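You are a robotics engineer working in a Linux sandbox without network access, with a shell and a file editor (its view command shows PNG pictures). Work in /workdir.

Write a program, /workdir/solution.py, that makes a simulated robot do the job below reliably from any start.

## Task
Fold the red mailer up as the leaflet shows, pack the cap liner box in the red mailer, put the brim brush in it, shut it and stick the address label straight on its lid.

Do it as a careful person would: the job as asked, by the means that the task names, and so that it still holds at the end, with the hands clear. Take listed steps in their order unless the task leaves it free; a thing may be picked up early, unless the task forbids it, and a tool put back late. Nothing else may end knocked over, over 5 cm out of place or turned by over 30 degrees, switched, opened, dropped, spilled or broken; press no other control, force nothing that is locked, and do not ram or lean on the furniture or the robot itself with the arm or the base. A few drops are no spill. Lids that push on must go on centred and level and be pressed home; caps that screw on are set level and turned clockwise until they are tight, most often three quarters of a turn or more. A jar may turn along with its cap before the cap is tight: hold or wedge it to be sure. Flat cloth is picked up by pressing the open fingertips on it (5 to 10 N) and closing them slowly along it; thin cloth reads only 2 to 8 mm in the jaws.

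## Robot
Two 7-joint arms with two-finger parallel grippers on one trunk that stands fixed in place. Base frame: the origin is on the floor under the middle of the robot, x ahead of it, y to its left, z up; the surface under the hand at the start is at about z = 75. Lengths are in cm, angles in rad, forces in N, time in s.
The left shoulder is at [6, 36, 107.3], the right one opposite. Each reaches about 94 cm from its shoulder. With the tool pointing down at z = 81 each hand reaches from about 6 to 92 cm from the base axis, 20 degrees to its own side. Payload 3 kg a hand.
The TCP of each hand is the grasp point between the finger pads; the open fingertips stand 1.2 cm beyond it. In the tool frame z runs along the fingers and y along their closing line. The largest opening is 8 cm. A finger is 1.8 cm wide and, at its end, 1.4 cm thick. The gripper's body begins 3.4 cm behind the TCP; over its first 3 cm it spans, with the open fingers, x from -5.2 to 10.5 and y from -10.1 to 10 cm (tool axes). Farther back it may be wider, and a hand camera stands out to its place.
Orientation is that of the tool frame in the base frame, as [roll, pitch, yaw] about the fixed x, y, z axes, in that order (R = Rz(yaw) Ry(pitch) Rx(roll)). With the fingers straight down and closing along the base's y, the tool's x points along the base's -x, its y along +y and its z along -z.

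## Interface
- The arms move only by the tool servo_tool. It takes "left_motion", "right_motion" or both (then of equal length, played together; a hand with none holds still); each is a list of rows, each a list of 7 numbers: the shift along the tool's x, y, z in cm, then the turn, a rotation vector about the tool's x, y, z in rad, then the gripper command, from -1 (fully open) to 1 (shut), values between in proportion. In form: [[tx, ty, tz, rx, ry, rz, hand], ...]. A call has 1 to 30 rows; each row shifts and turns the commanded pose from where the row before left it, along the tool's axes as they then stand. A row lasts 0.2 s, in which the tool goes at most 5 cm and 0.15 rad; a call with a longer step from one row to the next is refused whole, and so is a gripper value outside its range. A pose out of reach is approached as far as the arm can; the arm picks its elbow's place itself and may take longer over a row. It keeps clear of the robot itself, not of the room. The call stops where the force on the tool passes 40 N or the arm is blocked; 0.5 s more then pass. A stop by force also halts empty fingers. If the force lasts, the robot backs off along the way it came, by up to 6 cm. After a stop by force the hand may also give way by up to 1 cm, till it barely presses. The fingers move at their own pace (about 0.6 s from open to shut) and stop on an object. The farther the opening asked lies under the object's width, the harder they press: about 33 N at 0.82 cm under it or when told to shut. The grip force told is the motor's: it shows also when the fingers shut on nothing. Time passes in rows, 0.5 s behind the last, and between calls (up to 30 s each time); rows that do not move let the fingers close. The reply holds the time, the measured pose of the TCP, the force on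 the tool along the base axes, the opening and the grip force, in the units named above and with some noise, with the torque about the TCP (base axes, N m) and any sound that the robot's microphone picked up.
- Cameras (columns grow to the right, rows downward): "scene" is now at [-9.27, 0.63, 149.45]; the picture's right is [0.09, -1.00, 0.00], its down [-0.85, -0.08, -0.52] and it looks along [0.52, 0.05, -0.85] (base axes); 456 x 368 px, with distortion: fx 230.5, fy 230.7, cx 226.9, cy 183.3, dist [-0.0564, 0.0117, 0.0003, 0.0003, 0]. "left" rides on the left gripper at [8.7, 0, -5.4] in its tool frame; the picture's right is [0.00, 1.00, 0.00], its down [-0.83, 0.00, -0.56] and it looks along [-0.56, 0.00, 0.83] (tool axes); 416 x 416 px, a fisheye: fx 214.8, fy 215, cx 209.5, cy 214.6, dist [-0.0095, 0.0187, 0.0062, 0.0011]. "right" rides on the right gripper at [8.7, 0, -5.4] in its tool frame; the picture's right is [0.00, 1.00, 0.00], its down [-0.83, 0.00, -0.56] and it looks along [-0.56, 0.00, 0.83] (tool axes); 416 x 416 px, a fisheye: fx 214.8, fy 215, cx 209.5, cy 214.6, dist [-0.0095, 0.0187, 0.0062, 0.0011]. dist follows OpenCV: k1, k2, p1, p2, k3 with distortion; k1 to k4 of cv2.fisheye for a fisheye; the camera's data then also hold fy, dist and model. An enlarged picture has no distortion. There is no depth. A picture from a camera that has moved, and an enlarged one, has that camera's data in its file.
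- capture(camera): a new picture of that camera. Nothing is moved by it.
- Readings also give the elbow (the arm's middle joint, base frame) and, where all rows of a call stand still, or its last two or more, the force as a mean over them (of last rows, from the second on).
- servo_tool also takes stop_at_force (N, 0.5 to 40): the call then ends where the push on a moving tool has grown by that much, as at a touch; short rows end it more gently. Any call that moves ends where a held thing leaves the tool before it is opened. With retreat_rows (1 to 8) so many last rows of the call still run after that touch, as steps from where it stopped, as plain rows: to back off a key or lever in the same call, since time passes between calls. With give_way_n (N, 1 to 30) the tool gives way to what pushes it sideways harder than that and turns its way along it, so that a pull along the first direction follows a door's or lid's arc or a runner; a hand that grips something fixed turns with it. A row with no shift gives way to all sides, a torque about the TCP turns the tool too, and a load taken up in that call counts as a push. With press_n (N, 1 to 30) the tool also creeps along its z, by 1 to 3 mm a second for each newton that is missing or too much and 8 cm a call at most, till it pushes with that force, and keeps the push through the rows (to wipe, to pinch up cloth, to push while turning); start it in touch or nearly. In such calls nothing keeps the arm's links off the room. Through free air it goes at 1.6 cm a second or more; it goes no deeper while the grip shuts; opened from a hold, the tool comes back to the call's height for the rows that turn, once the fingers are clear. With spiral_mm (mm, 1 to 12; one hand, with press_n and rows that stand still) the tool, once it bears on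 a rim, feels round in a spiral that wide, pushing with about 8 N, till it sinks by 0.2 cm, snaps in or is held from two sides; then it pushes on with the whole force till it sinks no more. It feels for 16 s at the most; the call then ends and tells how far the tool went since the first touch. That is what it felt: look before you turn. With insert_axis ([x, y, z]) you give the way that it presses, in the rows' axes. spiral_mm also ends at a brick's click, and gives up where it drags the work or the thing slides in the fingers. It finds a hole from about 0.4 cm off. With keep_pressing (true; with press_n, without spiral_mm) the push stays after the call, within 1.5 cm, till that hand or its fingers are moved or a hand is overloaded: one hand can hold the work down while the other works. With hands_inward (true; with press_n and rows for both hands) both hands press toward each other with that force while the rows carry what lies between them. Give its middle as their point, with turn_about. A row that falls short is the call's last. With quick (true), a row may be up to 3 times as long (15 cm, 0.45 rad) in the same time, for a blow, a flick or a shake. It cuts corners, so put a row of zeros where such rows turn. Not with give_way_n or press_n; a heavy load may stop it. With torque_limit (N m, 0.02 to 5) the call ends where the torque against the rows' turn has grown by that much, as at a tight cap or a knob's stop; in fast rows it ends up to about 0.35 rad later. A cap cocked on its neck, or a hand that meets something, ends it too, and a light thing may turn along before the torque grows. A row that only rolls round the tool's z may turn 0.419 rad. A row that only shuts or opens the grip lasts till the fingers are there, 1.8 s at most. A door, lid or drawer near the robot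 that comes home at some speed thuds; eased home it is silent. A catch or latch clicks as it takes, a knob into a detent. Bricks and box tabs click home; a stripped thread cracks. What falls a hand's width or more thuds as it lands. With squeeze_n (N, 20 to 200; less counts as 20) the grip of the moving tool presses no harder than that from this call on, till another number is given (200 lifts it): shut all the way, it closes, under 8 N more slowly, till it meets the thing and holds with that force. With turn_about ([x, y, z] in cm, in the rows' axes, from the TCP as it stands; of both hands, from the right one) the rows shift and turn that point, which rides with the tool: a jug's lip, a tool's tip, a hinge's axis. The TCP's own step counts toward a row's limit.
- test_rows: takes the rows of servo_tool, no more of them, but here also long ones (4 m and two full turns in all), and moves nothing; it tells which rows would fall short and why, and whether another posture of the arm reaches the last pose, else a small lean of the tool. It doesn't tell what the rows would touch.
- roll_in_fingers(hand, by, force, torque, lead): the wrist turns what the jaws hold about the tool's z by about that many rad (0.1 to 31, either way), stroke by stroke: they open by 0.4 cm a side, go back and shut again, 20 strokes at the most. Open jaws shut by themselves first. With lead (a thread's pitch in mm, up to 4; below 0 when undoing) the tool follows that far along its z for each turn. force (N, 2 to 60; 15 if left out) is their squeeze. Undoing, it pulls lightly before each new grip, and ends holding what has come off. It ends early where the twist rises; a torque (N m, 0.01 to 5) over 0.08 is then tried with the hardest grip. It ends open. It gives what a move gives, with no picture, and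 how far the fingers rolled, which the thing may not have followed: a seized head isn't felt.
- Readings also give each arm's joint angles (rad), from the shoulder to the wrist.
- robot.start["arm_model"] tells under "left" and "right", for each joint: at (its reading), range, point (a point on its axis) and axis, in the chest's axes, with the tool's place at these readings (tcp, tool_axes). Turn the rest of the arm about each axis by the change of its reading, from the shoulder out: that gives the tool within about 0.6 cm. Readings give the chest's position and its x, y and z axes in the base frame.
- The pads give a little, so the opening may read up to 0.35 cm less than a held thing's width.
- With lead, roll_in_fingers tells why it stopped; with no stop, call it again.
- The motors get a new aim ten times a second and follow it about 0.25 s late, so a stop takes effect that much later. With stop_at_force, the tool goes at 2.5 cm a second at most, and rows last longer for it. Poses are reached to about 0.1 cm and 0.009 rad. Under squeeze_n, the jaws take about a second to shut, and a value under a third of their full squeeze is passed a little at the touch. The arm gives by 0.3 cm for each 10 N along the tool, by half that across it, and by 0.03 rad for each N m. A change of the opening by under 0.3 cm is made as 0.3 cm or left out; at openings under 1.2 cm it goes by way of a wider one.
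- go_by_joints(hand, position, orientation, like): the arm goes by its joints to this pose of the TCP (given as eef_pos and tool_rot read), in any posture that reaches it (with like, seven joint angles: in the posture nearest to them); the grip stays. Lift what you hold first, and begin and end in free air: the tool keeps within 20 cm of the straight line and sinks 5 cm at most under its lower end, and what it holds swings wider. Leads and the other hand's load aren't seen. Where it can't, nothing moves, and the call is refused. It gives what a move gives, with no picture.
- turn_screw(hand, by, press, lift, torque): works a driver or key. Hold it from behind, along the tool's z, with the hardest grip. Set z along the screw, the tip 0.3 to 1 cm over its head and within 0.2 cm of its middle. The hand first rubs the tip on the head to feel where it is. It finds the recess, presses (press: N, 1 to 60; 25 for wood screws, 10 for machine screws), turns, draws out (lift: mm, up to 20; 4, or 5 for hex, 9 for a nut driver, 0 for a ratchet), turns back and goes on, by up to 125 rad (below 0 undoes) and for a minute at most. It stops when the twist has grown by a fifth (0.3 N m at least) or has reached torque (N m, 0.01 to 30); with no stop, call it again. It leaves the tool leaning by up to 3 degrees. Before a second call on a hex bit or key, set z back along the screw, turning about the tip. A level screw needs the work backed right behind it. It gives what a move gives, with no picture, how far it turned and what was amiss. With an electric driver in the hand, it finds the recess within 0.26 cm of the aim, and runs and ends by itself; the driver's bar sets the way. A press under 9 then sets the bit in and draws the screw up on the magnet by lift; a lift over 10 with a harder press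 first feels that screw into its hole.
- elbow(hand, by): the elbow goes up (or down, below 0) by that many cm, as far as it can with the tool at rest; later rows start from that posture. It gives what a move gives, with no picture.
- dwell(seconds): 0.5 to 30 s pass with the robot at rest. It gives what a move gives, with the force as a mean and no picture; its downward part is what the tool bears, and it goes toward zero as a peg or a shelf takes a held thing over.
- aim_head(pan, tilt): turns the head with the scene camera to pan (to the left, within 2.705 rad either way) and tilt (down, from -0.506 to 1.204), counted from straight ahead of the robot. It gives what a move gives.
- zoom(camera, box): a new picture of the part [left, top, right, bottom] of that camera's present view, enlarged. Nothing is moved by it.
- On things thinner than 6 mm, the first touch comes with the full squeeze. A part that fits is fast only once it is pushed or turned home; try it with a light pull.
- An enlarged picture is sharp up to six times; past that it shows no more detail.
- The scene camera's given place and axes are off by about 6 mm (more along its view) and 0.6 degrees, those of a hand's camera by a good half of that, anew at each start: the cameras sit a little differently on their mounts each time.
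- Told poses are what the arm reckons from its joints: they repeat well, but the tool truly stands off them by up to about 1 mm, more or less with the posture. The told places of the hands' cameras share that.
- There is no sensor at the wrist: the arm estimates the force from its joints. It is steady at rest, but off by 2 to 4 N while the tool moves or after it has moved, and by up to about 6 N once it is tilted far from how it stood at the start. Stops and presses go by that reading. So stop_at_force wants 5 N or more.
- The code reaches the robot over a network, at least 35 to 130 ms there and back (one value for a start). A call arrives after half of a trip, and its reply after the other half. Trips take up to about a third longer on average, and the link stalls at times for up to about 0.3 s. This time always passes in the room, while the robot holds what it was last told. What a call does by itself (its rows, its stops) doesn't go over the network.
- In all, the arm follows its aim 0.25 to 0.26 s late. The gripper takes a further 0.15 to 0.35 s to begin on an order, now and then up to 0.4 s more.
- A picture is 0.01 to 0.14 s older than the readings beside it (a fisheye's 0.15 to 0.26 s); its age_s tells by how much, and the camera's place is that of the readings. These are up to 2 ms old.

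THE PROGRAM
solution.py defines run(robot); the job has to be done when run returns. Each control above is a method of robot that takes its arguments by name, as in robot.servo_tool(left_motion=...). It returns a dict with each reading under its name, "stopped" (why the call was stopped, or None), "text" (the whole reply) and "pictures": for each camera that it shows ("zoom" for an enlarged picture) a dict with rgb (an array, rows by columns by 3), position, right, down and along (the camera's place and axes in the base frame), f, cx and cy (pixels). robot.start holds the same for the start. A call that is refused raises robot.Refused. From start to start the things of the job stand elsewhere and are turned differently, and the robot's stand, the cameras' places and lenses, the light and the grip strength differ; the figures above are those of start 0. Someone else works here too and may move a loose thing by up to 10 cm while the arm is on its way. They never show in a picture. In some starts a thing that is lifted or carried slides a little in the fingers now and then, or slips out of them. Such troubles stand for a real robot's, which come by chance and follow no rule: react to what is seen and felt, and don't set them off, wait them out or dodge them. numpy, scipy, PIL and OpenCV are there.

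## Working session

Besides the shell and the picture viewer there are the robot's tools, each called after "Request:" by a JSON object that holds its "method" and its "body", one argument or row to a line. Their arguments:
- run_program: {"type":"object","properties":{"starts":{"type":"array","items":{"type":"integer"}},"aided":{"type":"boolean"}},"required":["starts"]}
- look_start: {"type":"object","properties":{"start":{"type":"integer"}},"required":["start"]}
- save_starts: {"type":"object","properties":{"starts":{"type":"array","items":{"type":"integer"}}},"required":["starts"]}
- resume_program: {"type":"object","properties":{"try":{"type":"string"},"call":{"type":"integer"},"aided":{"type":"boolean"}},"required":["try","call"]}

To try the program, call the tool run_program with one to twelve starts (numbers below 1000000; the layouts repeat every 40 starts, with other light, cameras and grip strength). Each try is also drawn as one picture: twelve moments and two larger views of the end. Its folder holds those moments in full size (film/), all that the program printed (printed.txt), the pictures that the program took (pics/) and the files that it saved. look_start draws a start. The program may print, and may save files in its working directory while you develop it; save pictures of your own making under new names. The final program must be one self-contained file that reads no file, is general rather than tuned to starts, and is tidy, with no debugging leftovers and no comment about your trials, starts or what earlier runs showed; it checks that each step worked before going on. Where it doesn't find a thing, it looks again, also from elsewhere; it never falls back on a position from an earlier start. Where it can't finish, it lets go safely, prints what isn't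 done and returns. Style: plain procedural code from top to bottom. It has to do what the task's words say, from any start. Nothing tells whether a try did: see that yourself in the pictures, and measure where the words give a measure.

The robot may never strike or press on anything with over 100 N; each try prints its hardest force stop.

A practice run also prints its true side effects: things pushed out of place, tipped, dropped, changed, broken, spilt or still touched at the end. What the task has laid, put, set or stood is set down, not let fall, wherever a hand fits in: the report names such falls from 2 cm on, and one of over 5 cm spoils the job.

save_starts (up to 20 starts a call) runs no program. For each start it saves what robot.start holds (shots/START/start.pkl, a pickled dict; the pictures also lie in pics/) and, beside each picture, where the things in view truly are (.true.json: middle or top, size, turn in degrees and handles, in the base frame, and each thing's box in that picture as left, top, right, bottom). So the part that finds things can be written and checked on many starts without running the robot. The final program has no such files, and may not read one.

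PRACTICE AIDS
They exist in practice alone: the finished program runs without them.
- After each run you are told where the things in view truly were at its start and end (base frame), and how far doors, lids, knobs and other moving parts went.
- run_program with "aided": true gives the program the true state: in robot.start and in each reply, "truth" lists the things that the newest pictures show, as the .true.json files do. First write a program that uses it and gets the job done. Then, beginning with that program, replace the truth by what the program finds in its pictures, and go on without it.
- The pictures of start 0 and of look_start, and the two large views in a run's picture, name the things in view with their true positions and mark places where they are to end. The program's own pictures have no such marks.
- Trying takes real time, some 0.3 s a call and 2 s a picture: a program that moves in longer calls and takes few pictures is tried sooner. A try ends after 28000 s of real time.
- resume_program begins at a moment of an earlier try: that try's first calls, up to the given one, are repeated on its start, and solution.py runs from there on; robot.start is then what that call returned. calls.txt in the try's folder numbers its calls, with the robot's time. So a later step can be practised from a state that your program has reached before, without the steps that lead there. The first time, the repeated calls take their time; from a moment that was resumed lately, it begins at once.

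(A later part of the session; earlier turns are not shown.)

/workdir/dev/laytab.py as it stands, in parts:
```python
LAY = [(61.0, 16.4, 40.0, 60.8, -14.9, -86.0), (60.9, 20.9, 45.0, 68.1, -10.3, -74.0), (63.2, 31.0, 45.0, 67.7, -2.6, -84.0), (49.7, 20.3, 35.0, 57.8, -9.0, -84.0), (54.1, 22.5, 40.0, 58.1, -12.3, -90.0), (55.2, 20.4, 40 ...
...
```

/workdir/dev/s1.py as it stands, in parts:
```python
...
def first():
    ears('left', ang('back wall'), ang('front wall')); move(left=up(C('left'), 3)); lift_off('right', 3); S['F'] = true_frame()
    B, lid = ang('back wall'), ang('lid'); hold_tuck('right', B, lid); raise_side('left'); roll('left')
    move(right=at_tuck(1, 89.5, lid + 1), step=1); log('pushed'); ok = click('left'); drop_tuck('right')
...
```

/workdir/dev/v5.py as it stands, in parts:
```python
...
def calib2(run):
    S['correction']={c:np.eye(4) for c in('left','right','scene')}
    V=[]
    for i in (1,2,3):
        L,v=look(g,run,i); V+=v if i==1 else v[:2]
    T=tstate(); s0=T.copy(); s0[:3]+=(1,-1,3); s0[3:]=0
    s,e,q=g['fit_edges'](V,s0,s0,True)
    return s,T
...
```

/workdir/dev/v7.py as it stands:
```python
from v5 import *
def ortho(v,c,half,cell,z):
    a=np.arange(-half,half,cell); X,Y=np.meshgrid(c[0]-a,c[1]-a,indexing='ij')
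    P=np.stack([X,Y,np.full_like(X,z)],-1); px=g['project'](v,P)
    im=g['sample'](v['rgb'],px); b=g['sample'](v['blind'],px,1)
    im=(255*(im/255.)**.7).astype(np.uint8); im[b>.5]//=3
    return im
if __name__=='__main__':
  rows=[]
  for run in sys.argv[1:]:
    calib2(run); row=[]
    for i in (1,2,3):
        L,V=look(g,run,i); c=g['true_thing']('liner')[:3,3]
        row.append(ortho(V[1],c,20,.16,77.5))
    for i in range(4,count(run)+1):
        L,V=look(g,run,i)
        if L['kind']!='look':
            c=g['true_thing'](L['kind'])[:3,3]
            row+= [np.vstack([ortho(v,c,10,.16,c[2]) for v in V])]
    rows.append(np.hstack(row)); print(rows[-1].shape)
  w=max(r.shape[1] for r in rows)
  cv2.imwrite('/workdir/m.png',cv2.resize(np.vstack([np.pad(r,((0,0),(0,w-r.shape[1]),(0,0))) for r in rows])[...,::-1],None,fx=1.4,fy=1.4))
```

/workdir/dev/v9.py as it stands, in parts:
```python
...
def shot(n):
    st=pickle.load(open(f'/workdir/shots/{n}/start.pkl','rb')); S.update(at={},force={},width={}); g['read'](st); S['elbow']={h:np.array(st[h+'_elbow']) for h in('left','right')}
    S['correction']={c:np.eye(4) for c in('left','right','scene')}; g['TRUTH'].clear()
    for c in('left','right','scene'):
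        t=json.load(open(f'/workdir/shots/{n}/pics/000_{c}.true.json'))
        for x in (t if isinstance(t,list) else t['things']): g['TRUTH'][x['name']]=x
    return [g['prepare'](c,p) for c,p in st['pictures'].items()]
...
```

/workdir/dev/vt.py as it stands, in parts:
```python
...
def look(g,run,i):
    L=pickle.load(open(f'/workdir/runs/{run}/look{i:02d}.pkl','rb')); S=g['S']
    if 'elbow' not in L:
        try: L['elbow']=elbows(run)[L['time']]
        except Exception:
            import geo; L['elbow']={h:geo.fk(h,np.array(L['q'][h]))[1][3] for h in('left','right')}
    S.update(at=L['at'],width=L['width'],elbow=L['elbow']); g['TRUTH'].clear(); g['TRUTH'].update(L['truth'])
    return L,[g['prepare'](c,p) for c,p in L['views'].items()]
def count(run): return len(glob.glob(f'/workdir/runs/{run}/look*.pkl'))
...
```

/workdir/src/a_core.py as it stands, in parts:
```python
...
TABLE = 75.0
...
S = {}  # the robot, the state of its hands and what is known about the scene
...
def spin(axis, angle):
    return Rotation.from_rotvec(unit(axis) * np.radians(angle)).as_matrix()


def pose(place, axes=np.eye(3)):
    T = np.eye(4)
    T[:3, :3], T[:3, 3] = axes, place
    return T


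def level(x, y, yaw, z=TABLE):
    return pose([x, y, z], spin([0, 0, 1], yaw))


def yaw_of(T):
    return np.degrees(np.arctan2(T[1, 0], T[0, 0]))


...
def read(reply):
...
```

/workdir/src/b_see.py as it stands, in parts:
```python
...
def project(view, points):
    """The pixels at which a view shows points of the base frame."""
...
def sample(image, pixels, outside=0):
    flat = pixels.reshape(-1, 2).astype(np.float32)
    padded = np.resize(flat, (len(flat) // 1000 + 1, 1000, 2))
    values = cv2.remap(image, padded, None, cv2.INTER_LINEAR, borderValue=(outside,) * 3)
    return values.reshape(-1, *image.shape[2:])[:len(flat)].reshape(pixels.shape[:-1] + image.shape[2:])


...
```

View /workdir/m.png

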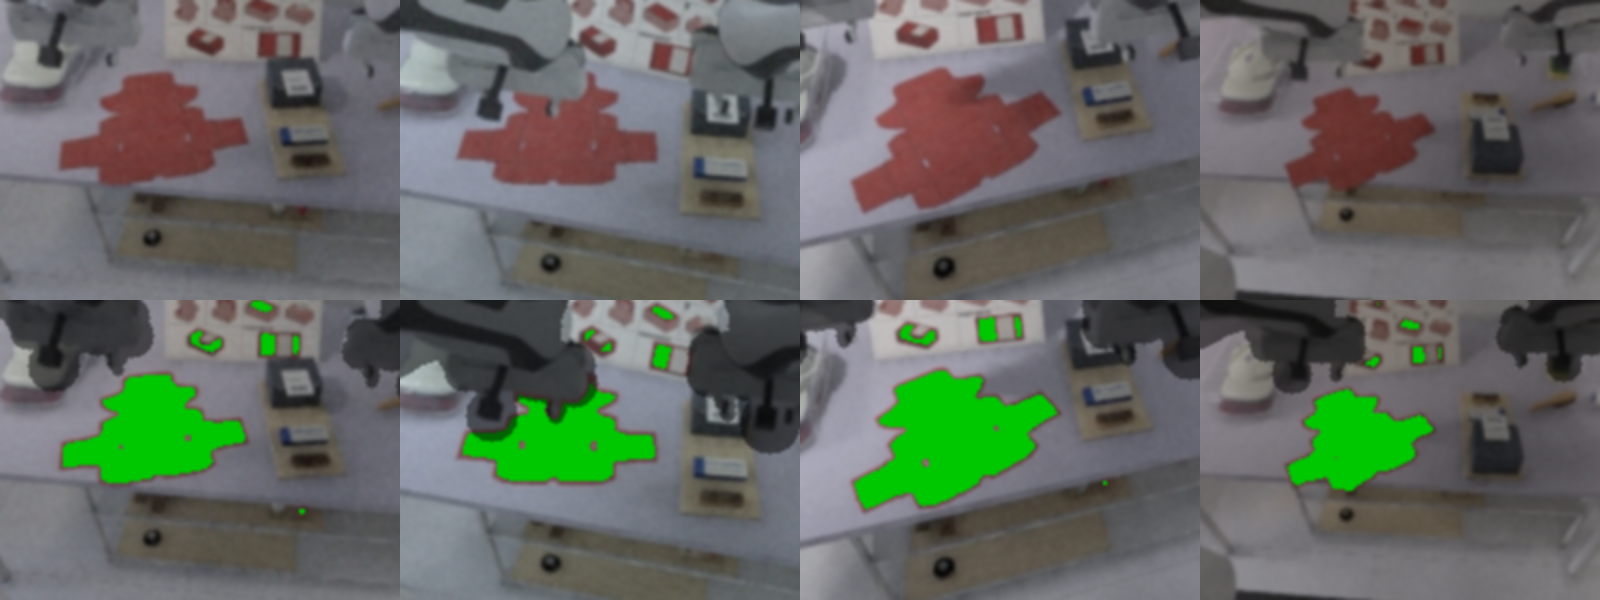

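```bash
cd /workdir/src; cat > b_find.py <<'EOF'


# ---------------------------------------------------------------- the other things

WHITE, BLUE, DARK, WOOD, BARS = (95, 95, 90), (19, 31, 62), (24, 20, 19), (75, 48, 28), (66, 66, 66)
BOARD, TABLETOP, RED, FEEDER = (77, 71, 56), (75, 70, 76), (50, 18, 16), (31, 33, 36)


def block(length, width, top, bottom, colour, x=0.0, y=0.0):
    """A block as layers (x0, x1, y0, y1, depth under the thing's top, colour), the lowest first."""
    depths = np.linspace(bottom, top, int(np.ceil((bottom - top) / 0.3)) + 1)
    return [(x - length / 2, x + length / 2, y - width / 2, y + width / 2, depth, colour) for depth in depths]


# The ways in which each thing can lie, the usual one first: its size and its layers.
LIES = {
    "liner": [((10.5, 4.5, 1.7), block(10.5, 4.5, 0, 1.7, BLUE) + block(8.3, 4.5, 0, 0, WHITE, x=1.1)),
              ((10.5, 4.5, 1.7), block(10.5, 4.5, 0, 1.7, BLUE))],
    "brush": [((9, 3.2, 1.8), block(8.8, 3.1, 1.0, 1.8, WOOD) + block(7.8, 2.3, 0, 1.0, DARK)),
              ((9, 3.2, 1.8), block(7.8, 2.3, 0.8, 1.8, DARK) + block(8.8, 3.1, 0, 0.8, WOOD)),
              ((9, 1.8, 3.2), block(7.8, 1.0, 0.4, 2.8, DARK, y=0.4) + block(8.8, 0.8, 0, 3.2, WOOD, y=-0.5))],
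    "label": [((6, 8.5, 0), block(6, 8.5, 0, 0, WHITE) + block(4.2, 1.9, 0, 0, BARS, y=-2.45))],
}


def painted(layers, ground, spots, slope):
    """The colours seen at spots in the plane of a thing's top, by rays that run on by slope for each cm down."""
    colours = np.tile(np.float32(ground), (len(spots), 1))
    for x0, x1, y0, y1, depth, colour in layers:
        x, y = (spots + depth * slope).T
        colours[(x0 < x) & (x < x1) & (y0 < y) & (y < y1)] = colour
    return colours


def likeness(views, lie, ground, places, yaw, pitch):
    """How like the thing (from -1 to 1) the pictures are if its top is at each of the places."""
    (length, width, _), layers = lie
    xs, ys = (np.arange(pitch / 2, size / 2 + 1.0, pitch) for size in (length, width))
    spots = np.array([(x, y) for x in np.r_[-xs, xs] for y in np.r_[-ys, ys]])
    axes = spin([0, 0, 1], yaw)[:, :2]
    points = np.float32(places[:, None] + spots @ axes.T)
    total, weight = 0, 0
    for view in views:
        ray = places.mean(0) - view["frame"][:3, 3]
        pixels = project(view, points)
        clear = 1 - sample(view["blind"], pixels, 1)[..., None]
        parts = []
        for colours in (sample(view["rgb"], pixels), painted(layers, ground, spots, ray @ axes / -ray[2])):
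            shades = np.sqrt(colours)
            parts.append(clear * (shades - (clear * shades).sum(1, keepdims=True) / (clear.sum(1, keepdims=True) + 1e-3)))
        both, seen, meant = (np.einsum("ijk,ijk->i", parts[a], parts[b]) for a, b in ((0, 1), (0, 0), (1, 1)))
        share = clear.mean((1, 2)) ** 3
        total, weight = total + share * both / np.sqrt((seen + 0.1 * meant) * meant + 1e-3), weight + share
    return total / np.maximum(weight, 0.6)


def match(views, lie, ground, near, reach, turn):
    """The best pose of a thing's top within reach and turn of the pose near, and its likeness."""
    place, yaw = near[:3, 3], yaw_of(near)
    for step, twist, pitch in ((0.8, 10, 0.8), (0.3, 4, 0.4), (0.1, 1.5, 0.25), (0.04, 0.5, 0.2)):
        steps, turns = (size * np.arange(-(span // size), span // size + 1) for span, size in ((reach, step), (turn, twist)))
        places = place + np.array([(x, y, 0) for x in steps for y in steps])
        scores = np.array([likeness(views, lie, ground, places, yaw + change, pitch) for change in turns])
        row, column = np.unravel_index(scores.argmax(), scores.shape)
        place, yaw, reach, turn = places[column], yaw + turns[row], 1.3 * step, 1.3 * twist
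    return level(*place[:2], yaw, place[2]), scores.max()


def table_edge(views):
    """The x at which most views show a long straight edge across the table's plane."""
    xs = np.arange(25, 60, 0.1)
    points = np.stack(np.meshgrid(xs, S["mailer"][1, 3] + np.arange(-40, 30.0), TABLE, indexing="ij"), -1)[:, :, 0]
    strength = np.zeros(len(xs) - 6)
    for view in views:
        pixels = project(view, points)
        shades = np.sqrt(sample(view["rgb"], pixels))
        shades[sample(np.maximum(view["blind"], view["red"]), pixels, 1) > 0] = np.nan
        rise = np.ma.masked_invalid(shades[6:] - shades[:-6])
        strength += np.sqrt(np.linalg.norm(np.ma.median(rise, 1).filled(0), axis=1)) * np.minimum(rise[..., 0].count(1) / 40, 1)
    return xs[3 + cv2.GaussianBlur(strength, (0, 0), 1.5).argmax()]
EOF
cd ../dev; cat > v10.py <<'EOF'
from v9 import *
import laytab
def err(A,k):
    D=np.linalg.inv(g['true_thing'](k))@A; return f"{g['fmt'](D[:2,3],2)}{g['yaw_of'](D):.1f}"
LI=g['LIES']; GR={'liner':g['BOARD'],'brush':g['BOARD'],'label':g['FEEDER']}
if __name__=='__main__':
  for run in sys.argv[1:]:
    calib2(run); V=[]
    for i in (1,2,3):
        L,v=look(g,run,i); V+=v if i==1 else v[:2]
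    S['mailer']=L['mailer']; t=time.time()
    print(run,'edge',round(g['table_edge'](V)-L['edge'],2),round(time.time()-t,1))
    for i in range(2,count(run)+1):
        L,V=look(g,run,i)
        for k in (GR if i<4 else [L['kind']]):
            if k=='look': continue
            T=g['true_thing'](k); t=time.time()
            A,q=g['match'](V[1:2] if i<4 else V,LI[k][0],GR[k],T@g['pose']([3.3,-2.1,0],g['spin']([0,0,1],33)),11,180)
            print(f"  {i} {k} {err(A,k)} q{q:.2f} t{time.time()-t:.1f}",end='')
        if i<4 or L['kind']!='look': print()
EOF
export OMP_NUM_THREADS=1; python v10.py 077_start7 077_start13 076_start3 > /tmp/a.txt & python v10.py 077_start32 077_start6 074_start11 > /tmp/b.txt; wait; cat /tmp/a.txt /tmp/b.txt
```

```text
077_start7 edge -0.2 0.1
  2 liner [0.10,-0.03]-0.5 q0.82 t1.4  2 brush [0.37,-0.09]-0.0 q0.86 t1.0  2 label [0.23,0.21]-0.5 q0.85 t1.3
  3 liner [0.05,-0.11]-1.0 q0.79 t1.1  3 brush [0.37,-0.11]-1.0 q0.87 t0.7  3 label [0.14,0.12]-0.0 q0.84 t1.7
  28 liner [-0.00,-0.02]-0.0 q0.83 t2.3
  31 brush [0.33,0.03]-0.5 q0.87 t2.5
  35 label [-0.17,0.25]1.0 q0.73 t2.8
077_start13 edge 0.1 0.1
  2 liner [-0.34,-0.00]-0.5 q0.76 t1.2  2 brush [-0.32,0.34]-177.5 q0.80 t1.0  2 label [2.25,-10.86]179.5 q0.44 t2.5
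  3 liner [-0.44,-0.04]-0.5 q0.77 t1.7  3 brush [-0.20,0.30]-179.0 q0.79 t1.0  3 label [9.12,-9.10]7.0 q0.45 t1.3
  24 liner [0.06,-0.06]-0.5 q0.73 t3.4
  27 brush [-0.16,0.18]1.0 q0.83 t1.5
  31 label [-0.32,0.28]1.0 q0.75 t3.3
076_start3 edge -0.2 0.1
  2 liner [0.15,-0.10]-0.0 q0.80 t2.1  2 brush [0.48,-0.25]-179.5 q0.87 t1.3  2 label [0.26,0.19]-0.0 q0.85 t1.3
  3 liner [0.13,-0.10]0.5 q0.78 t1.1  3 brush [0.33,-0.28]0.5 q0.87 t1.0  3 label [1.11,1.39]88.0 q0.61 t1.7
  24 liner [-0.11,-0.07]-0.0 q0.82 t2.9
  27 brush [0.33,-0.10]180.0 q0.87 t1.4
  31 label [0.83,1.38]88.0 q0.58 t3.2
077_start32 edge -0.2 0.1
  2 liner [0.02,-0.23]-0.5 q0.81 t1.5  2 brush [0.12,-0.29]-180.0 q0.86 t1.4  2 label [0.20,0.02]-1.0 q0.84 t1.8
  3 liner [0.00,-0.15]0.5 q0.78 t1.3  3 brush [0.11,-0.33]-180.0 q0.86 t0.9  3 label [1.14,1.29]88.0 q0.59 t1.2
  26 liner [-0.07,-0.16]-0.5 q0.75 t3.0
  29 brush [-0.02,-0.22]-0.5 q0.87 t2.2
  33 label [-0.14,0.11]0.5 q0.71 t2.3
077_start6 edge 0.0 0.1
  2 liner [-0.08,-0.15]0.5 q0.84 t1.3  2 brush [-0.12,-0.17]-0.5 q0.86 t0.8  2 label [-0.02,-0.14]0.5 q0.81 t1.3
  3 liner [-0.08,-0.21]1.0 q0.81 t1.2  3 brush [-0.02,-0.22]1.0 q0.88 t0.8  3 label [0.08,-0.13]0.5 q0.75 t1.8
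  24 liner [-0.22,-0.24]1.0 q0.71 t3.1
074_start11 edge 0.0 0.1
  2 liner [-0.11,-0.20]-1.0 q0.83 t1.2  2 brush [0.07,-0.19]-0.5 q0.86 t1.2  2 label [0.06,-0.15]-0.5 q0.88 t1.8
  3 liner [-0.18,-0.13]-1.5 q0.80 t1.4  3 brush [0.10,-0.15]180.0 q0.87 t1.5  3 label [-0.03,-0.00]-0.5 q0.87 t1.6
  21 liner [-0.08,-0.10]-1.5 q0.81 t2.1
  24 brush [0.17,-0.02]-0.5 q0.84 t1.9
  28 label [-0.34,0.53]1.0 q0.68 t2.8
```

```bash
cd /workdir/src; python - <<'EOF'
s=open('b_find.py').read()
s=s.replace('''    "label": [((6, 8.5, 0), block(6, 8.5, 0, 0, WHITE) + block(4.2, 1.9, 0, 0, BARS, y=-2.45))],
}
''','''}
LABEL = ((6, 8.5, 0), block(6, 8.5, 0, 0, WHITE) + block(4.2, 1.9, 0, 0, BARS, y=-2.45))
LABEL_ON_FEEDER = (LABEL[0], block(12, 11.8, 0.5, 7.5, FEEDER, y=4) + block(10, 0.8, 0.1, 0.1, BARS, y=-1.5) + LABEL[1])
''')
a=s.index('def likeness'); b=s.index('def table_edge')
s=s[:a]+'''def likeness(views, lie, ground, places, yaw, pitch):
    """How like the thing (from -1 to 1) the pictures are if its top is at each of the places."""
    (length, width, _), layers = lie
    xs, ys = (np.arange(pitch / 2, size / 2 + max(0.4 * width, 1.3), pitch) for size in (length, width))
    spots = np.array([(x, y) for x in np.r_[-xs, xs] for y in np.r_[-ys, ys]])
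    axes = spin([0, 0, 1], yaw)[:, :2]
    points = places[:, None] + spots @ axes.T
    total, weight = 0, 0
    for view in views:
        ray = places.mean(0) - view["frame"][:3, 3]
        pixels = project(view, points)
        clear = 1 - sample(view["blind"], pixels, 1)[..., None]
        parts = []
        for colours in (sample(view["rgb"], pixels), painted(layers, ground, spots, ray @ axes / abs(ray[2]))):
            shades = np.sqrt(colours)
            parts.append(clear * (shades - (clear * shades).sum(1, keepdims=True) / (clear.sum(1, keepdims=True) + 1e-3)))
        both, seen, meant = (np.einsum("ijk,ijk->i", parts[a], parts[b]) for a, b in ((0, 1), (0, 0), (1, 1)))
        share = clear.mean((1, 2)) ** 3
        total, weight = total + share * both / np.sqrt((seen + 0.1 * meant) * meant + 1e-3), weight + share
    return total / np.maximum(weight, 0.5)


def match(views, lie, ground, near, reach, turn):
    """The best pose of a thing's top in the plane of the pose near, within reach and turn of it, and its likeness."""
    views = [dict(view, frame=np.linalg.inv(near) @ view["frame"]) for view in views]
    place, yaw, coarse = np.zeros(3), 0, max(lie[0][1] / 6, 0.8)
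    for step, twist, pitch in ((coarse, 10, coarse), (0.4, 4, 0.5), (0.12, 1.5, 0.25), (0.04, 0.5, 0.2)):
        steps, turns = (size * np.arange(-(span // size), span // size + 1) for span, size in ((reach, step), (turn, twist)))
        places = place + np.array([(x, y, 0) for x in steps for y in steps])
        scores = np.array([likeness(views, lie, ground, places, yaw + change, pitch) for change in turns])
        row, column = np.unravel_index(scores.argmax(), scores.shape)
        place, yaw, reach, turn = places[column], yaw + turns[row], 1.3 * step, 1.3 * twist
    return near @ pose(place, spin([0, 0, 1], yaw)), scores.max()


'''+s[b:]
open('b_find.py','w').write(s)
EOF
cd ../dev; sed -i "s/^LI=.*/LI=dict(g['LIES'],label=[g['LABEL_ON_FEEDER']]); GR={k:g['BOARD'] for k in LI}/" v10.py
export OMP_NUM_THREADS=1; python v10.py 077_start7 077_start13 076_start3 > /tmp/a.txt & python v10.py 077_start32 077_start6 074_start11 > /tmp/b.txt; wait; cat /tmp/a.txt /tmp/b.txt | sed 's/ t[0-9.]*//g'
cat > v11.py <<'EOF'
from v10 import *
rows=[]
for run in ('077_start7','077_start32'):
    n=count(run); calib2(run)
    for i in (n-1,n):
        L,V=look(g,run,i); rows.append(np.hstack([cv2.resize((255*(v['rgb']/255.)**.7).astype(np.uint8),(380,380)) for v in V]))
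cv2.imwrite('/workdir/m.png',np.vstack(rows)[...,::-1])
EOF
python v11.py
```

```text
077_start7 edge -0.2 0.1
  2 liner [0.06,-0.05]-0.5 q0.81  2 brush [0.39,-0.12]180.0 q0.87  2 label [0.22,0.25]-0.5 q0.85
  3 liner [0.05,-0.11]-1.0 q0.79  3 brush [0.34,-0.11]180.0 q0.87  3 label [0.18,0.18]-0.5 q0.84
  28 liner [0.02,0.01]-0.5 q0.81
  31 brush [0.34,0.03]-0.5 q0.88
  35 label [-0.15,0.25]0.5 q0.74
077_start13 edge 0.1 0.0
  2 liner [-0.31,-0.06]0.5 q0.73  2 brush [-0.32,0.32]-177.5 q0.81  2 label [5.11,-12.06]87.0 q0.44
  3 liner [-0.43,-0.04]-0.5 q0.75  3 brush [-0.21,0.29]-179.0 q0.80  3 label [1.34,-10.96]90.5 q0.47
  24 liner [0.01,-0.04]-0.5 q0.70
  27 brush [-0.09,0.18]1.0 q0.84
  31 label [-0.30,0.25]1.0 q0.76
076_start3 edge -0.2 0.0
  2 liner [0.14,-0.10]0.0 q0.78  2 brush [0.48,-0.26]-179.5 q0.88  2 label [10.48,5.27]97.0 q0.67
  3 liner [0.20,-0.11]0.5 q0.74  3 brush [0.39,-0.27]-179.5 q0.88  3 label [0.21,0.20]0.0 q0.79
  24 liner [-0.03,-0.06]0.0 q0.79
  27 brush [0.28,-0.10]180.0 q0.88
  31 label [-0.10,0.09]0.5 q0.70
077_start32 edge -0.2 0.1
  2 liner [0.03,-0.22]-1.0 q0.81  2 brush [0.16,-0.28]180.0 q0.87  2 label [0.18,0.11]-0.5 q0.82
  3 liner [0.04,-0.16]0.5 q0.78  3 brush [0.15,-0.33]-179.5 q0.87  3 label [0.12,0.05]-1.0 q0.83
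  26 liner [-0.05,-0.17]-0.5 q0.74
  29 brush [-0.03,-0.21]-0.5 q0.87
  33 label [-0.18,0.14]2.0 q0.74
077_start6 edge 0.0 0.0
  2 liner [-0.10,-0.16]1.0 q0.81  2 brush [-0.13,-0.13]180.0 q0.86  2 label [-0.05,-0.06]1.0 q0.83
  3 liner [-0.08,-0.20]1.0 q0.80  3 brush [-0.03,-0.21]1.0 q0.88  3 label [0.09,-0.05]1.0 q0.85
  24 liner [-0.16,-0.29]1.5 q0.64
074_start11 edge 0.0 0.1
  2 liner [-0.12,-0.22]-0.5 q0.82  2 brush [0.01,-0.19]-0.5 q0.87  2 label [0.04,-0.12]-0.5 q0.86
  3 liner [-0.18,-0.12]-1.5 q0.80  3 brush [0.13,-0.15]180.0 q0.88  3 label [-0.06,0.03]-0.0 q0.83
  21 liner [-0.05,-0.03]-1.0 q0.79
  24 brush [0.19,-0.02]179.5 q0.85
  28 label [-0.36,0.64]-1.0 q0.71
```

View /workdir/m.png

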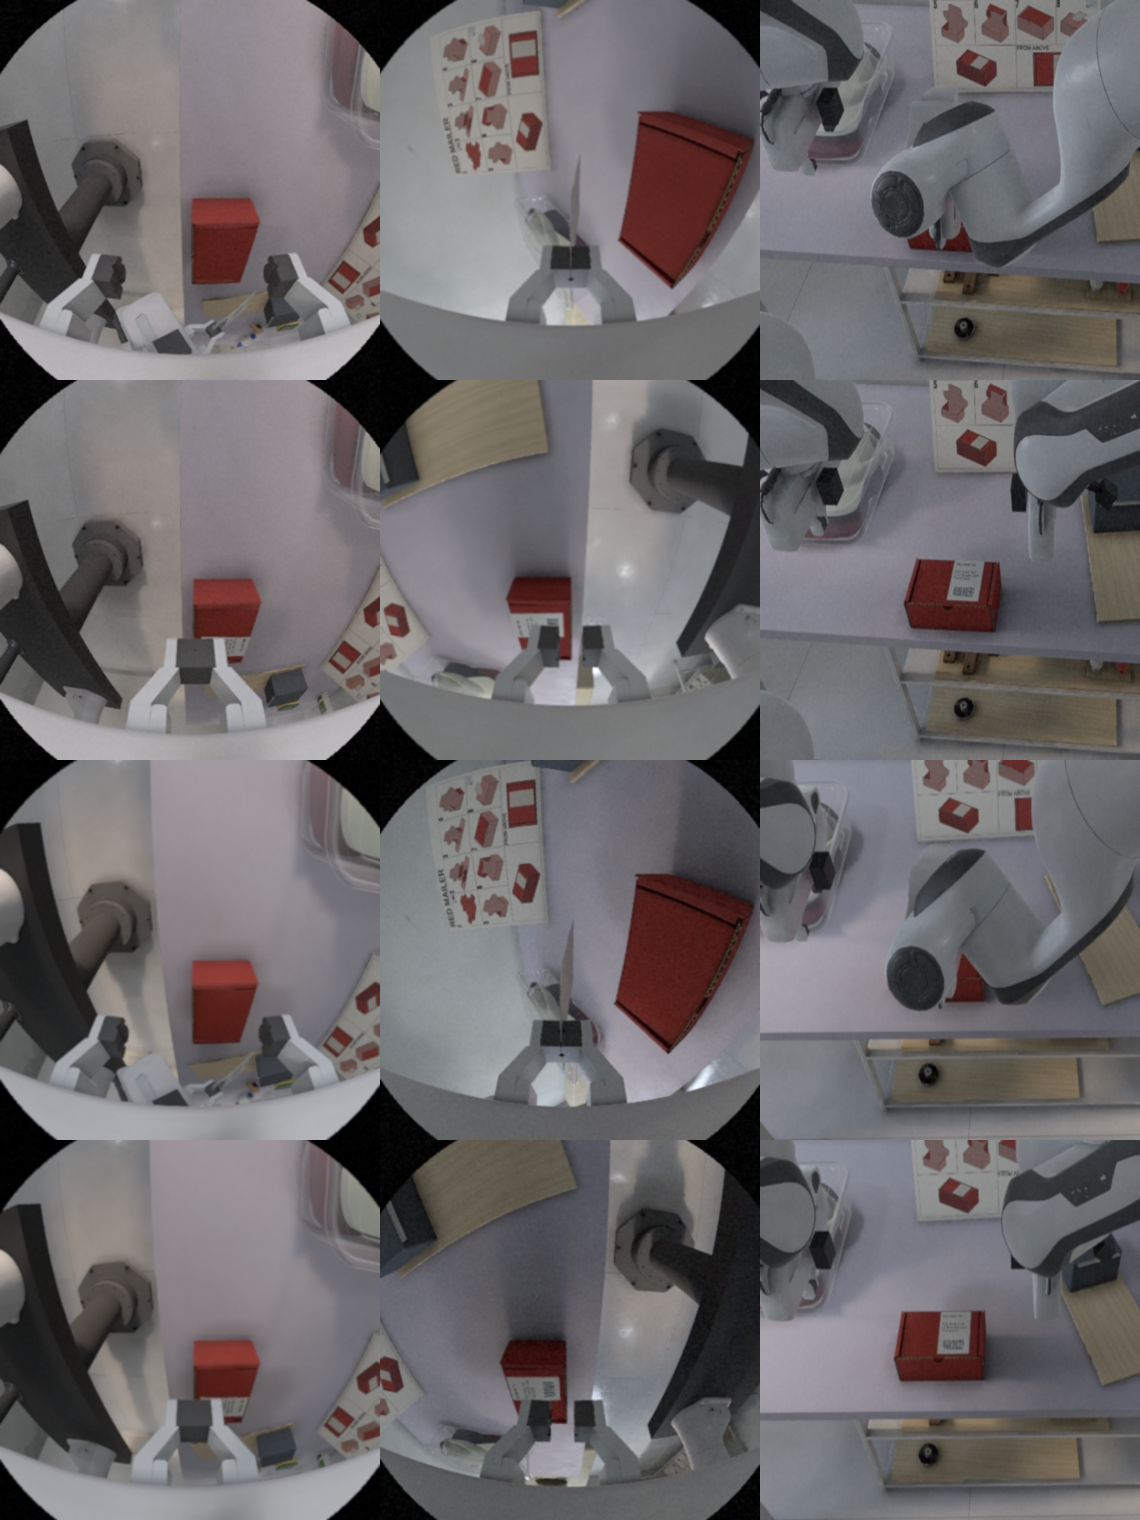

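```bash
cd /workdir/dev; cat > v12.py <<'EOF'
from v10 import *
for run in sys.argv[1:]:
    calib2(run); n=count(run); print(run)
    for i in range(1,n+1):
        L,V=look(g,run,i); T=g['true_thing']('label')
        if i in(2,3) and '13' not in run or L['kind']=='label':
            print(' ',i,*[ (lambda A,q:f"{err(A,'label')} q{q:.3f}")(*g['match'](V[1:2] if i<4 else V[:1],LI['label'][0],g['BOARD'],g['raised'](T,dz),1.3,11)) for dz in(0,.15,.3)],g['TRUTH']['address label']['foot_top_z'])
        if L['kind']=='look' and i>20:
            for k in('liner','brush','label'):
                T=g['true_thing'](k); D=np.linalg.inv(g['true_mailer']())@T
                if abs(D[0,3])<8 and abs(D[1,3])<5 and D[2,3]<7 and (k=='label' or g['true_folds']()['lid']<0):
                    o=''
                    for v in V:
                        A,q=g['match']([v],g['LABEL'] if k=='label' else LI[k][0],g['WHITE'] if k=='brush' else g['RED'],T,3,20); o+=f" {err(A,k)} q{q:.2f}"
                    print('  in',i,k,o)
                elif k=='brush' and D[2,3]<2:
                    for lie in LI[k]:
                        A,q=g['match'](V,lie,g['TABLETOP'],T,8,180); print('  table',i,err(A,k),round(q,2))
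EOF
export OMP_NUM_THREADS=1; python v12.py 077_start7 077_start13 > /tmp/a.txt & python v12.py 077_start32 076_start3 074_start11 > /tmp/b.txt; wait; cat /tmp/a.txt /tmp/b.txt
```

```text
077_start7
  2 [0.24,0.28]-0.5 q0.845 [0.16,0.12]-0.5 q0.849 [0.04,-0.04]-0.0 q0.852 [83.2, 83.4]
  3 [0.16,0.16]-0.5 q0.840 [0.12,0.08]-0.5 q0.844 [0.08,0.00]-0.5 q0.847 [83.2, 83.4]
  in 30 liner  [0.56,0.12]-0.5 q0.55 [-3.08,0.08]-2.5 q0.45 [-0.20,0.28]0.0 q0.72
  in 32 liner  [-0.24,0.04]-0.5 q0.69 [-3.40,0.20]1.0 q0.47 [-0.12,0.32]0.0 q0.74
  in 33 liner  [3.80,-0.00]-6.5 q0.19 [-2.76,-0.16]-2.0 q0.32 [-1.76,-0.80]-32.5 q0.16
  in 33 brush  [2.84,-3.56]2.0 q0.61 [-0.32,-3.44]-11.0 q0.57 [2.08,3.36]-1.0 q0.40
  35 [-0.20,0.24]0.5 q0.747 [-0.04,0.00]0.5 q0.762 [0.08,-0.16]-0.0 q0.769 [83.2, 83.4]
  in 37 label  [0.80,5.03]-11.5 q0.17 [0.04,1.82]1.5 q0.20 [-0.04,-0.28]1.0 q0.58
077_start13
  in 26 liner  [-0.64,-0.20]0.0 q0.56 [1.88,0.12]-5.0 q0.48 [-0.12,-0.32]1.0 q0.74
  in 28 liner  [-0.48,-0.04]1.0 q0.85 [1.76,0.12]-3.5 q0.48 [-0.52,-0.04]14.5 q0.71
  table 28 [1.68,0.40]163.5 0.32
  table 28 [0.28,0.08]177.5 0.56
  table 28 [0.52,0.92]174.0 0.54
  in 29 liner  [-0.72,-0.12]-1.0 q0.57 [1.84,0.12]-3.0 q0.48 [-0.08,-0.24]1.0 q0.76
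  table 29 [1.48,0.80]156.0 0.27
  table 29 [0.28,0.08]177.5 0.5
  table 29 [0.76,1.04]170.0 0.48
  table 30 [-2.24,-0.60]-110.0 0.34
  table 30 [0.68,-1.00]-154.5 0.4
  table 30 [1.68,2.64]138.0 0.38
  31 [-0.20,0.08]1.0 q0.710 [-0.08,-0.08]0.5 q0.724 [0.04,-0.24]0.5 q0.732 [83.2, 83.4]
  table 32 [-2.68,-1.36]69.5 0.52
  table 32 [-3.00,-1.04]69.0 0.59
  table 32 [-1.44,-1.76]-120.5 0.6
  table 33 [1.72,-1.48]15.5 0.35
  table 33 [0.40,0.00]178.0 0.41
  table 33 [1.88,1.96]146.0 0.44
  in 33 label  [0.56,4.95]-14.5 q0.13 [-0.12,1.00]4.5 q0.36 [0.00,-0.12]1.0 q0.60
077_start32
  2 [0.20,0.12]-0.5 q0.825 [0.12,-0.04]-0.5 q0.830 [0.04,-0.16]-0.5 q0.833 [83.2, 83.4]
  3 [0.12,0.08]-1.0 q0.829 [0.12,0.00]-1.0 q0.832 [0.08,-0.08]-0.5 q0.834 [83.2, 83.4]
  in 28 liner  [2.00,0.00]-0.5 q0.51 [-1.28,0.04]-1.0 q0.70 [-0.32,0.24]-1.0 q0.68
  in 30 liner  [0.52,-0.00]-1.0 q0.43 [-0.32,-0.20]2.0 q0.64 [-0.08,-0.68]19.5 q0.48
  in 31 liner  [3.48,0.08]-2.5 q0.27 [-1.36,0.08]0.0 q0.33 [-0.16,0.80]-12.5 q0.14
  in 31 brush  [2.04,-3.48]4.0 q0.56 [-3.80,-3.44]-2.5 q0.51 [-3.76,3.64]2.0 q0.49
  33 [-0.32,0.08]0.0 q0.718 [-0.08,-0.12]0.5 q0.735 [0.04,-0.24]0.0 q0.747 [83.2, 83.4]
  in 35 label  [0.44,5.03]-8.5 q0.23 [-0.08,2.20]1.0 q0.25 [-0.12,-0.22]0.5 q0.57
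076_start3
  2 [0.32,0.28]0.5 q0.769 [0.28,0.16]0.5 q0.766 [0.28,0.00]0.5 q0.762 [83.2, 83.4]
  3 [0.20,0.20]-0.0 q0.789 [0.20,0.12]-0.5 q0.787 [0.24,0.04]-0.5 q0.785 [83.2, 83.4]
  in 26 liner  [0.64,-0.12]0.5 q0.37 [-2.88,0.00]-5.0 q0.47 [-0.16,0.16]-1.0 q0.75
  in 28 liner  [-0.16,-0.04]3.0 q0.69 [-3.16,-0.16]-7.0 q0.54 [0.12,-0.12]4.5 q0.77
  in 29 liner  [3.80,0.44]6.0 q0.06 [-2.52,0.32]-4.5 q0.33 [-0.08,0.56]-6.0 q0.21
  in 29 brush  [1.84,-3.52]7.0 q0.67 [-1.72,-3.80]-16.5 q0.53 [2.12,3.28]2.0 q0.42
  31 [-0.12,0.08]-0.0 q0.705 [0.04,-0.08]-0.0 q0.716 [0.20,-0.32]-0.0 q0.723 [83.2, 83.4]
  in 33 label  [0.56,4.87]-10.0 q0.19 [0.00,3.62]-1.5 q0.23 [-0.04,-0.28]1.0 q0.62
074_start11
  2 [0.04,-0.08]-1.0 q0.860 [0.00,-0.24]-0.5 q0.860 [-0.08,-0.40]-0.5 q0.859 [83.2, 83.4]
  3 [-0.04,0.00]0.5 q0.832 [-0.04,-0.08]-0.0 q0.833 [-0.04,-0.16]-0.5 q0.827 [83.2, 83.4]
  in 23 liner  [0.40,0.08]-0.5 q0.59 [-2.44,0.56]1.5 q0.44 [-0.12,0.20]-0.5 q0.76
  in 25 liner  [-0.16,0.16]1.0 q0.71 [-3.56,0.60]-1.5 q0.50 [-0.08,0.20]0.0 q0.79
  in 26 liner  [3.80,-0.04]-2.5 q0.15 [-3.44,0.28]-6.5 q0.37 [-0.16,0.84]-8.5 q0.27
  in 26 brush  [3.20,-3.56]2.0 q0.61 [-0.72,-3.12]-5.5 q0.65 [2.48,3.40]-2.0 q0.42
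  28 [-0.36,0.64]-0.5 q0.710 [-0.08,0.12]-0.0 q0.731 [0.20,-0.32]-0.0 q0.736 [83.2, 83.4]
  in 30 label  [0.44,3.71]-15.5 q0.19 [0.04,3.75]-1.0 q0.26 [0.00,-0.50]1.0 q0.55
```

```bash
cd /workdir/dev; cat > v13.py <<'EOF'
from v7 import *
rows=[]
for run,i in (('077_start13',28),('077_start13',29),('077_start7',32),('077_start7',33),('077_start32',31)):
    calib2(run); L,V=look(g,run,i); c=g['true_thing']('brush')[:3,3]; print(g['TRUTH']['brim brush'])
    rows.append(np.vstack([ortho(v,c,9,.06,c[2]) for v in V]))
cv2.imwrite('/workdir/m.png',np.hstack(rows)[...,::-1])
EOF
python v13.py | cut -c1-300
```

```text
{'name': 'brim brush', 'centre': [53.8, 5.4, 75.9], 'size': [9.0, 3.2, 1.8], 'yaw': -72.0, 'tilt': 180, 'foot_top_z': [75.0, 76.8]}
{'name': 'brim brush', 'centre': [53.8, 5.4, 75.9], 'size': [9.0, 3.2, 1.8], 'yaw': -72.0, 'tilt': 180, 'foot_top_z': [75.0, 76.8]}
{'name': 'brim brush', 'centre': [56.1, 26.1, 87.1], 'size': [9.0, 3.2, 1.8], 'yaw': -89.0, 'tilt': 7, 'foot_top_z': [86.0, 88.2]}
{'name': 'brim brush', 'centre': [57.3, 26.1, 77.9], 'size': [9.0, 3.2, 1.8], 'yaw': -89.0, 'tilt': 0, 'foot_top_z': [77.0, 78.8]}
{'name': 'brim brush', 'centre': [50.5, 13.9, 77.9], 'size': [9.0, 3.2, 1.8], 'yaw': -90.0, 'tilt': 0, 'foot_top_z': [77.0, 78.8]}
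```

View /workdir/m.png

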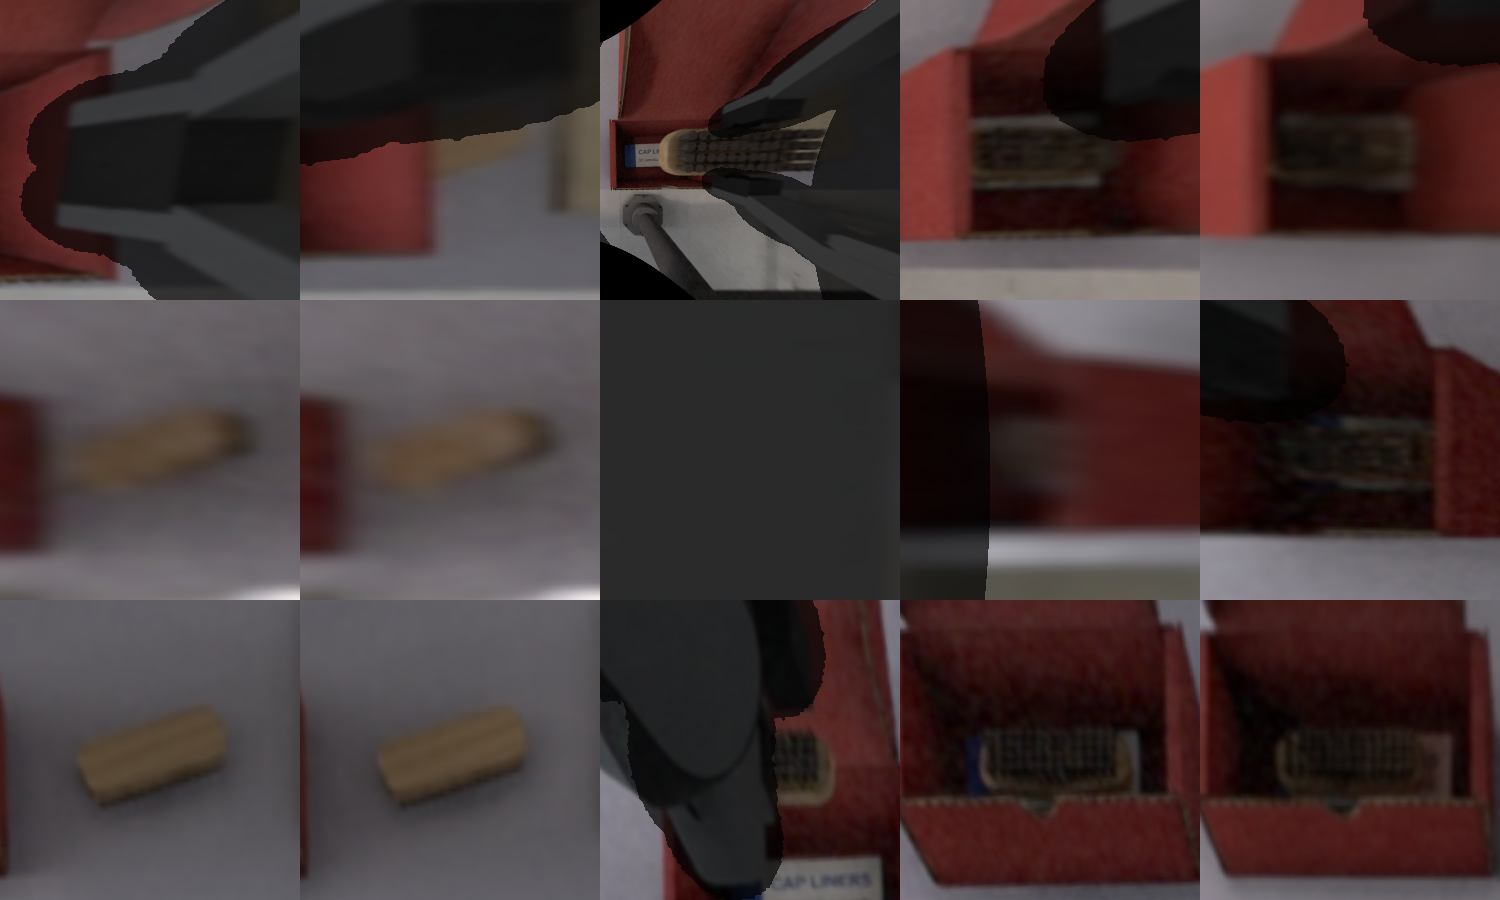

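```bash
cd /workdir/dev; cat > v14.py <<'EOF'
from v10 import *
R=[]
for n in range(40):
    shot(n); M=g['true_mailer'](); E=laytab.LAY[n][2]
    try: T=g['true_thing']('label')
    except KeyError: print(n,'no label'); continue
    D=[np.linalg.inv(T)@g['true_thing'](k) for k in('liner','brush')]
    R.append([n,E,T[0,3],T[1,3],T[0,3]-E,T[1,3]-M[1,3],g['yaw_of'](T),*D[0][:2,3],g['yaw_of'](D[0]),*D[1][:2,3],np.hypot(T[0,3]-6,T[1,3]+36),*S['at']['right'][:3,3],*S['at']['left'][:3,3]])
R=np.array(R); np.set_printoptions(precision=0,suppress=True,linewidth=200)
print(R.min(0)); print(R.max(0)); print(R[:,[0,1,2,3,6,12]].astype(int).tolist())
EOF
python v14.py; cd ../runs; for r in 077_start7 077_start32 076_start3; do grep -h "STOP\|!!\|drift" $r/log.txt | cut -c1-120; echo; done
```

```text
[   0.   35.   45.  -33.   10.  -48. -101.   -0.  -11.   -0.   -0.  -19.   39.   45.  -39.  100.   45.    8.  100.]
[ 39.  50.  81.  -2.  31. -29. 179.   0. -11.   0.   0. -18.  81.  65.  -6. 110.  66.  44. 110.]
[[0, 40, 66, -14, -86, 63], [1, 45, 73, -8, -74, 72], [2, 45, 73, -1, -84, 75], [3, 35, 63, -8, -84, 63], [4, 40, 63, -12, -89, 62], [5, 40, 68, -13, -77, 66], [6, 40, 58, -10, 85, 58], [7, 50, 78, -7, -82, 77], [8, 45, 70, -27, -84, 64], [9, 45, 75, -9, -91, 74], [10, 45, 74, -17, -85, 70], [11, 50, 79, -3, -85, 80], [12, 40, 66, -17, -74, 63], [13, 45, 57, -25, 179, 52], [14, 45, 72, -5, -91, 73], [15, 50, 77, -5, -80, 77], [16, 45, 70, -19, -92, 66], [17, 40, 67, -20, -91, 63], [18, 35, 59, -9, -87, 59], [19, 50, 79, -16, -92, 75], [20, 45, 73, -17, -91, 69], [21, 50, 80, -22, -101, 76], [22, 35, 62, -15, -82, 60], [23, 40, 64, -15, -92, 62], [24, 35, 61, -17, -89, 58], [25, 40, 69, -23, -92, 65], [26, 45, 74, -12, -84, 72], [27, 40, 67, -3, -83, 69], [28, 35, 61, -28, -94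, 55], [29, 40, 66, -2, -79, 68], [30, 35, 64, -20, -80, 60], [31, 35, 60, -8, -88, 61], [32, 40, 67, -18, -72, 63], [33, 50, 79, -25, -94, 74], [34, 50, 76, -10, -85, 74], [35, 45, 68, -15, -89, 65], [36, 45, 58, -17, 89, 55], [37, 40, 68, -17, -101, 64], [38, 40, 66, -19, -92, 63], [39, 35, 44, -33, 178, 38]]
  drift left [0.213,0.003] 111.7
  drift right [0.259,0.004] 237.1
  STOP 200 stopped in row 5 (left hand): the force on the tool passed its limit at 40 N (the readings are from after the
  STOP 233 stopped in row 3 (right hand): the held thing left the tool; the commanded pose is now the measured one
  drift right [0.174,0.002] 606.9

  STOP 87 stopped in row 8 (left hand): the force on the tool passed its limit at 40 N (the readings are from after the 
  drift left [0.217,0.002] 156.7
  STOP 191 stopped in row 2 (left hand): the held thing left the tool; the commanded pose is now the measured one
  STOP 217 stopped in row 2 (right hand): the held thing left the tool; the commanded pose is now the measured one

  drift left [0.248,0.005] 135.1
  STOP 182 stopped in row 3 (left hand): the held thing left the tool; the commanded pose is now the measured one
  drift left [0.266,0.004] 454.0
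  drift left [0.270,0.003] 463.4
  drift left [0.202,0.005] 511.5
```

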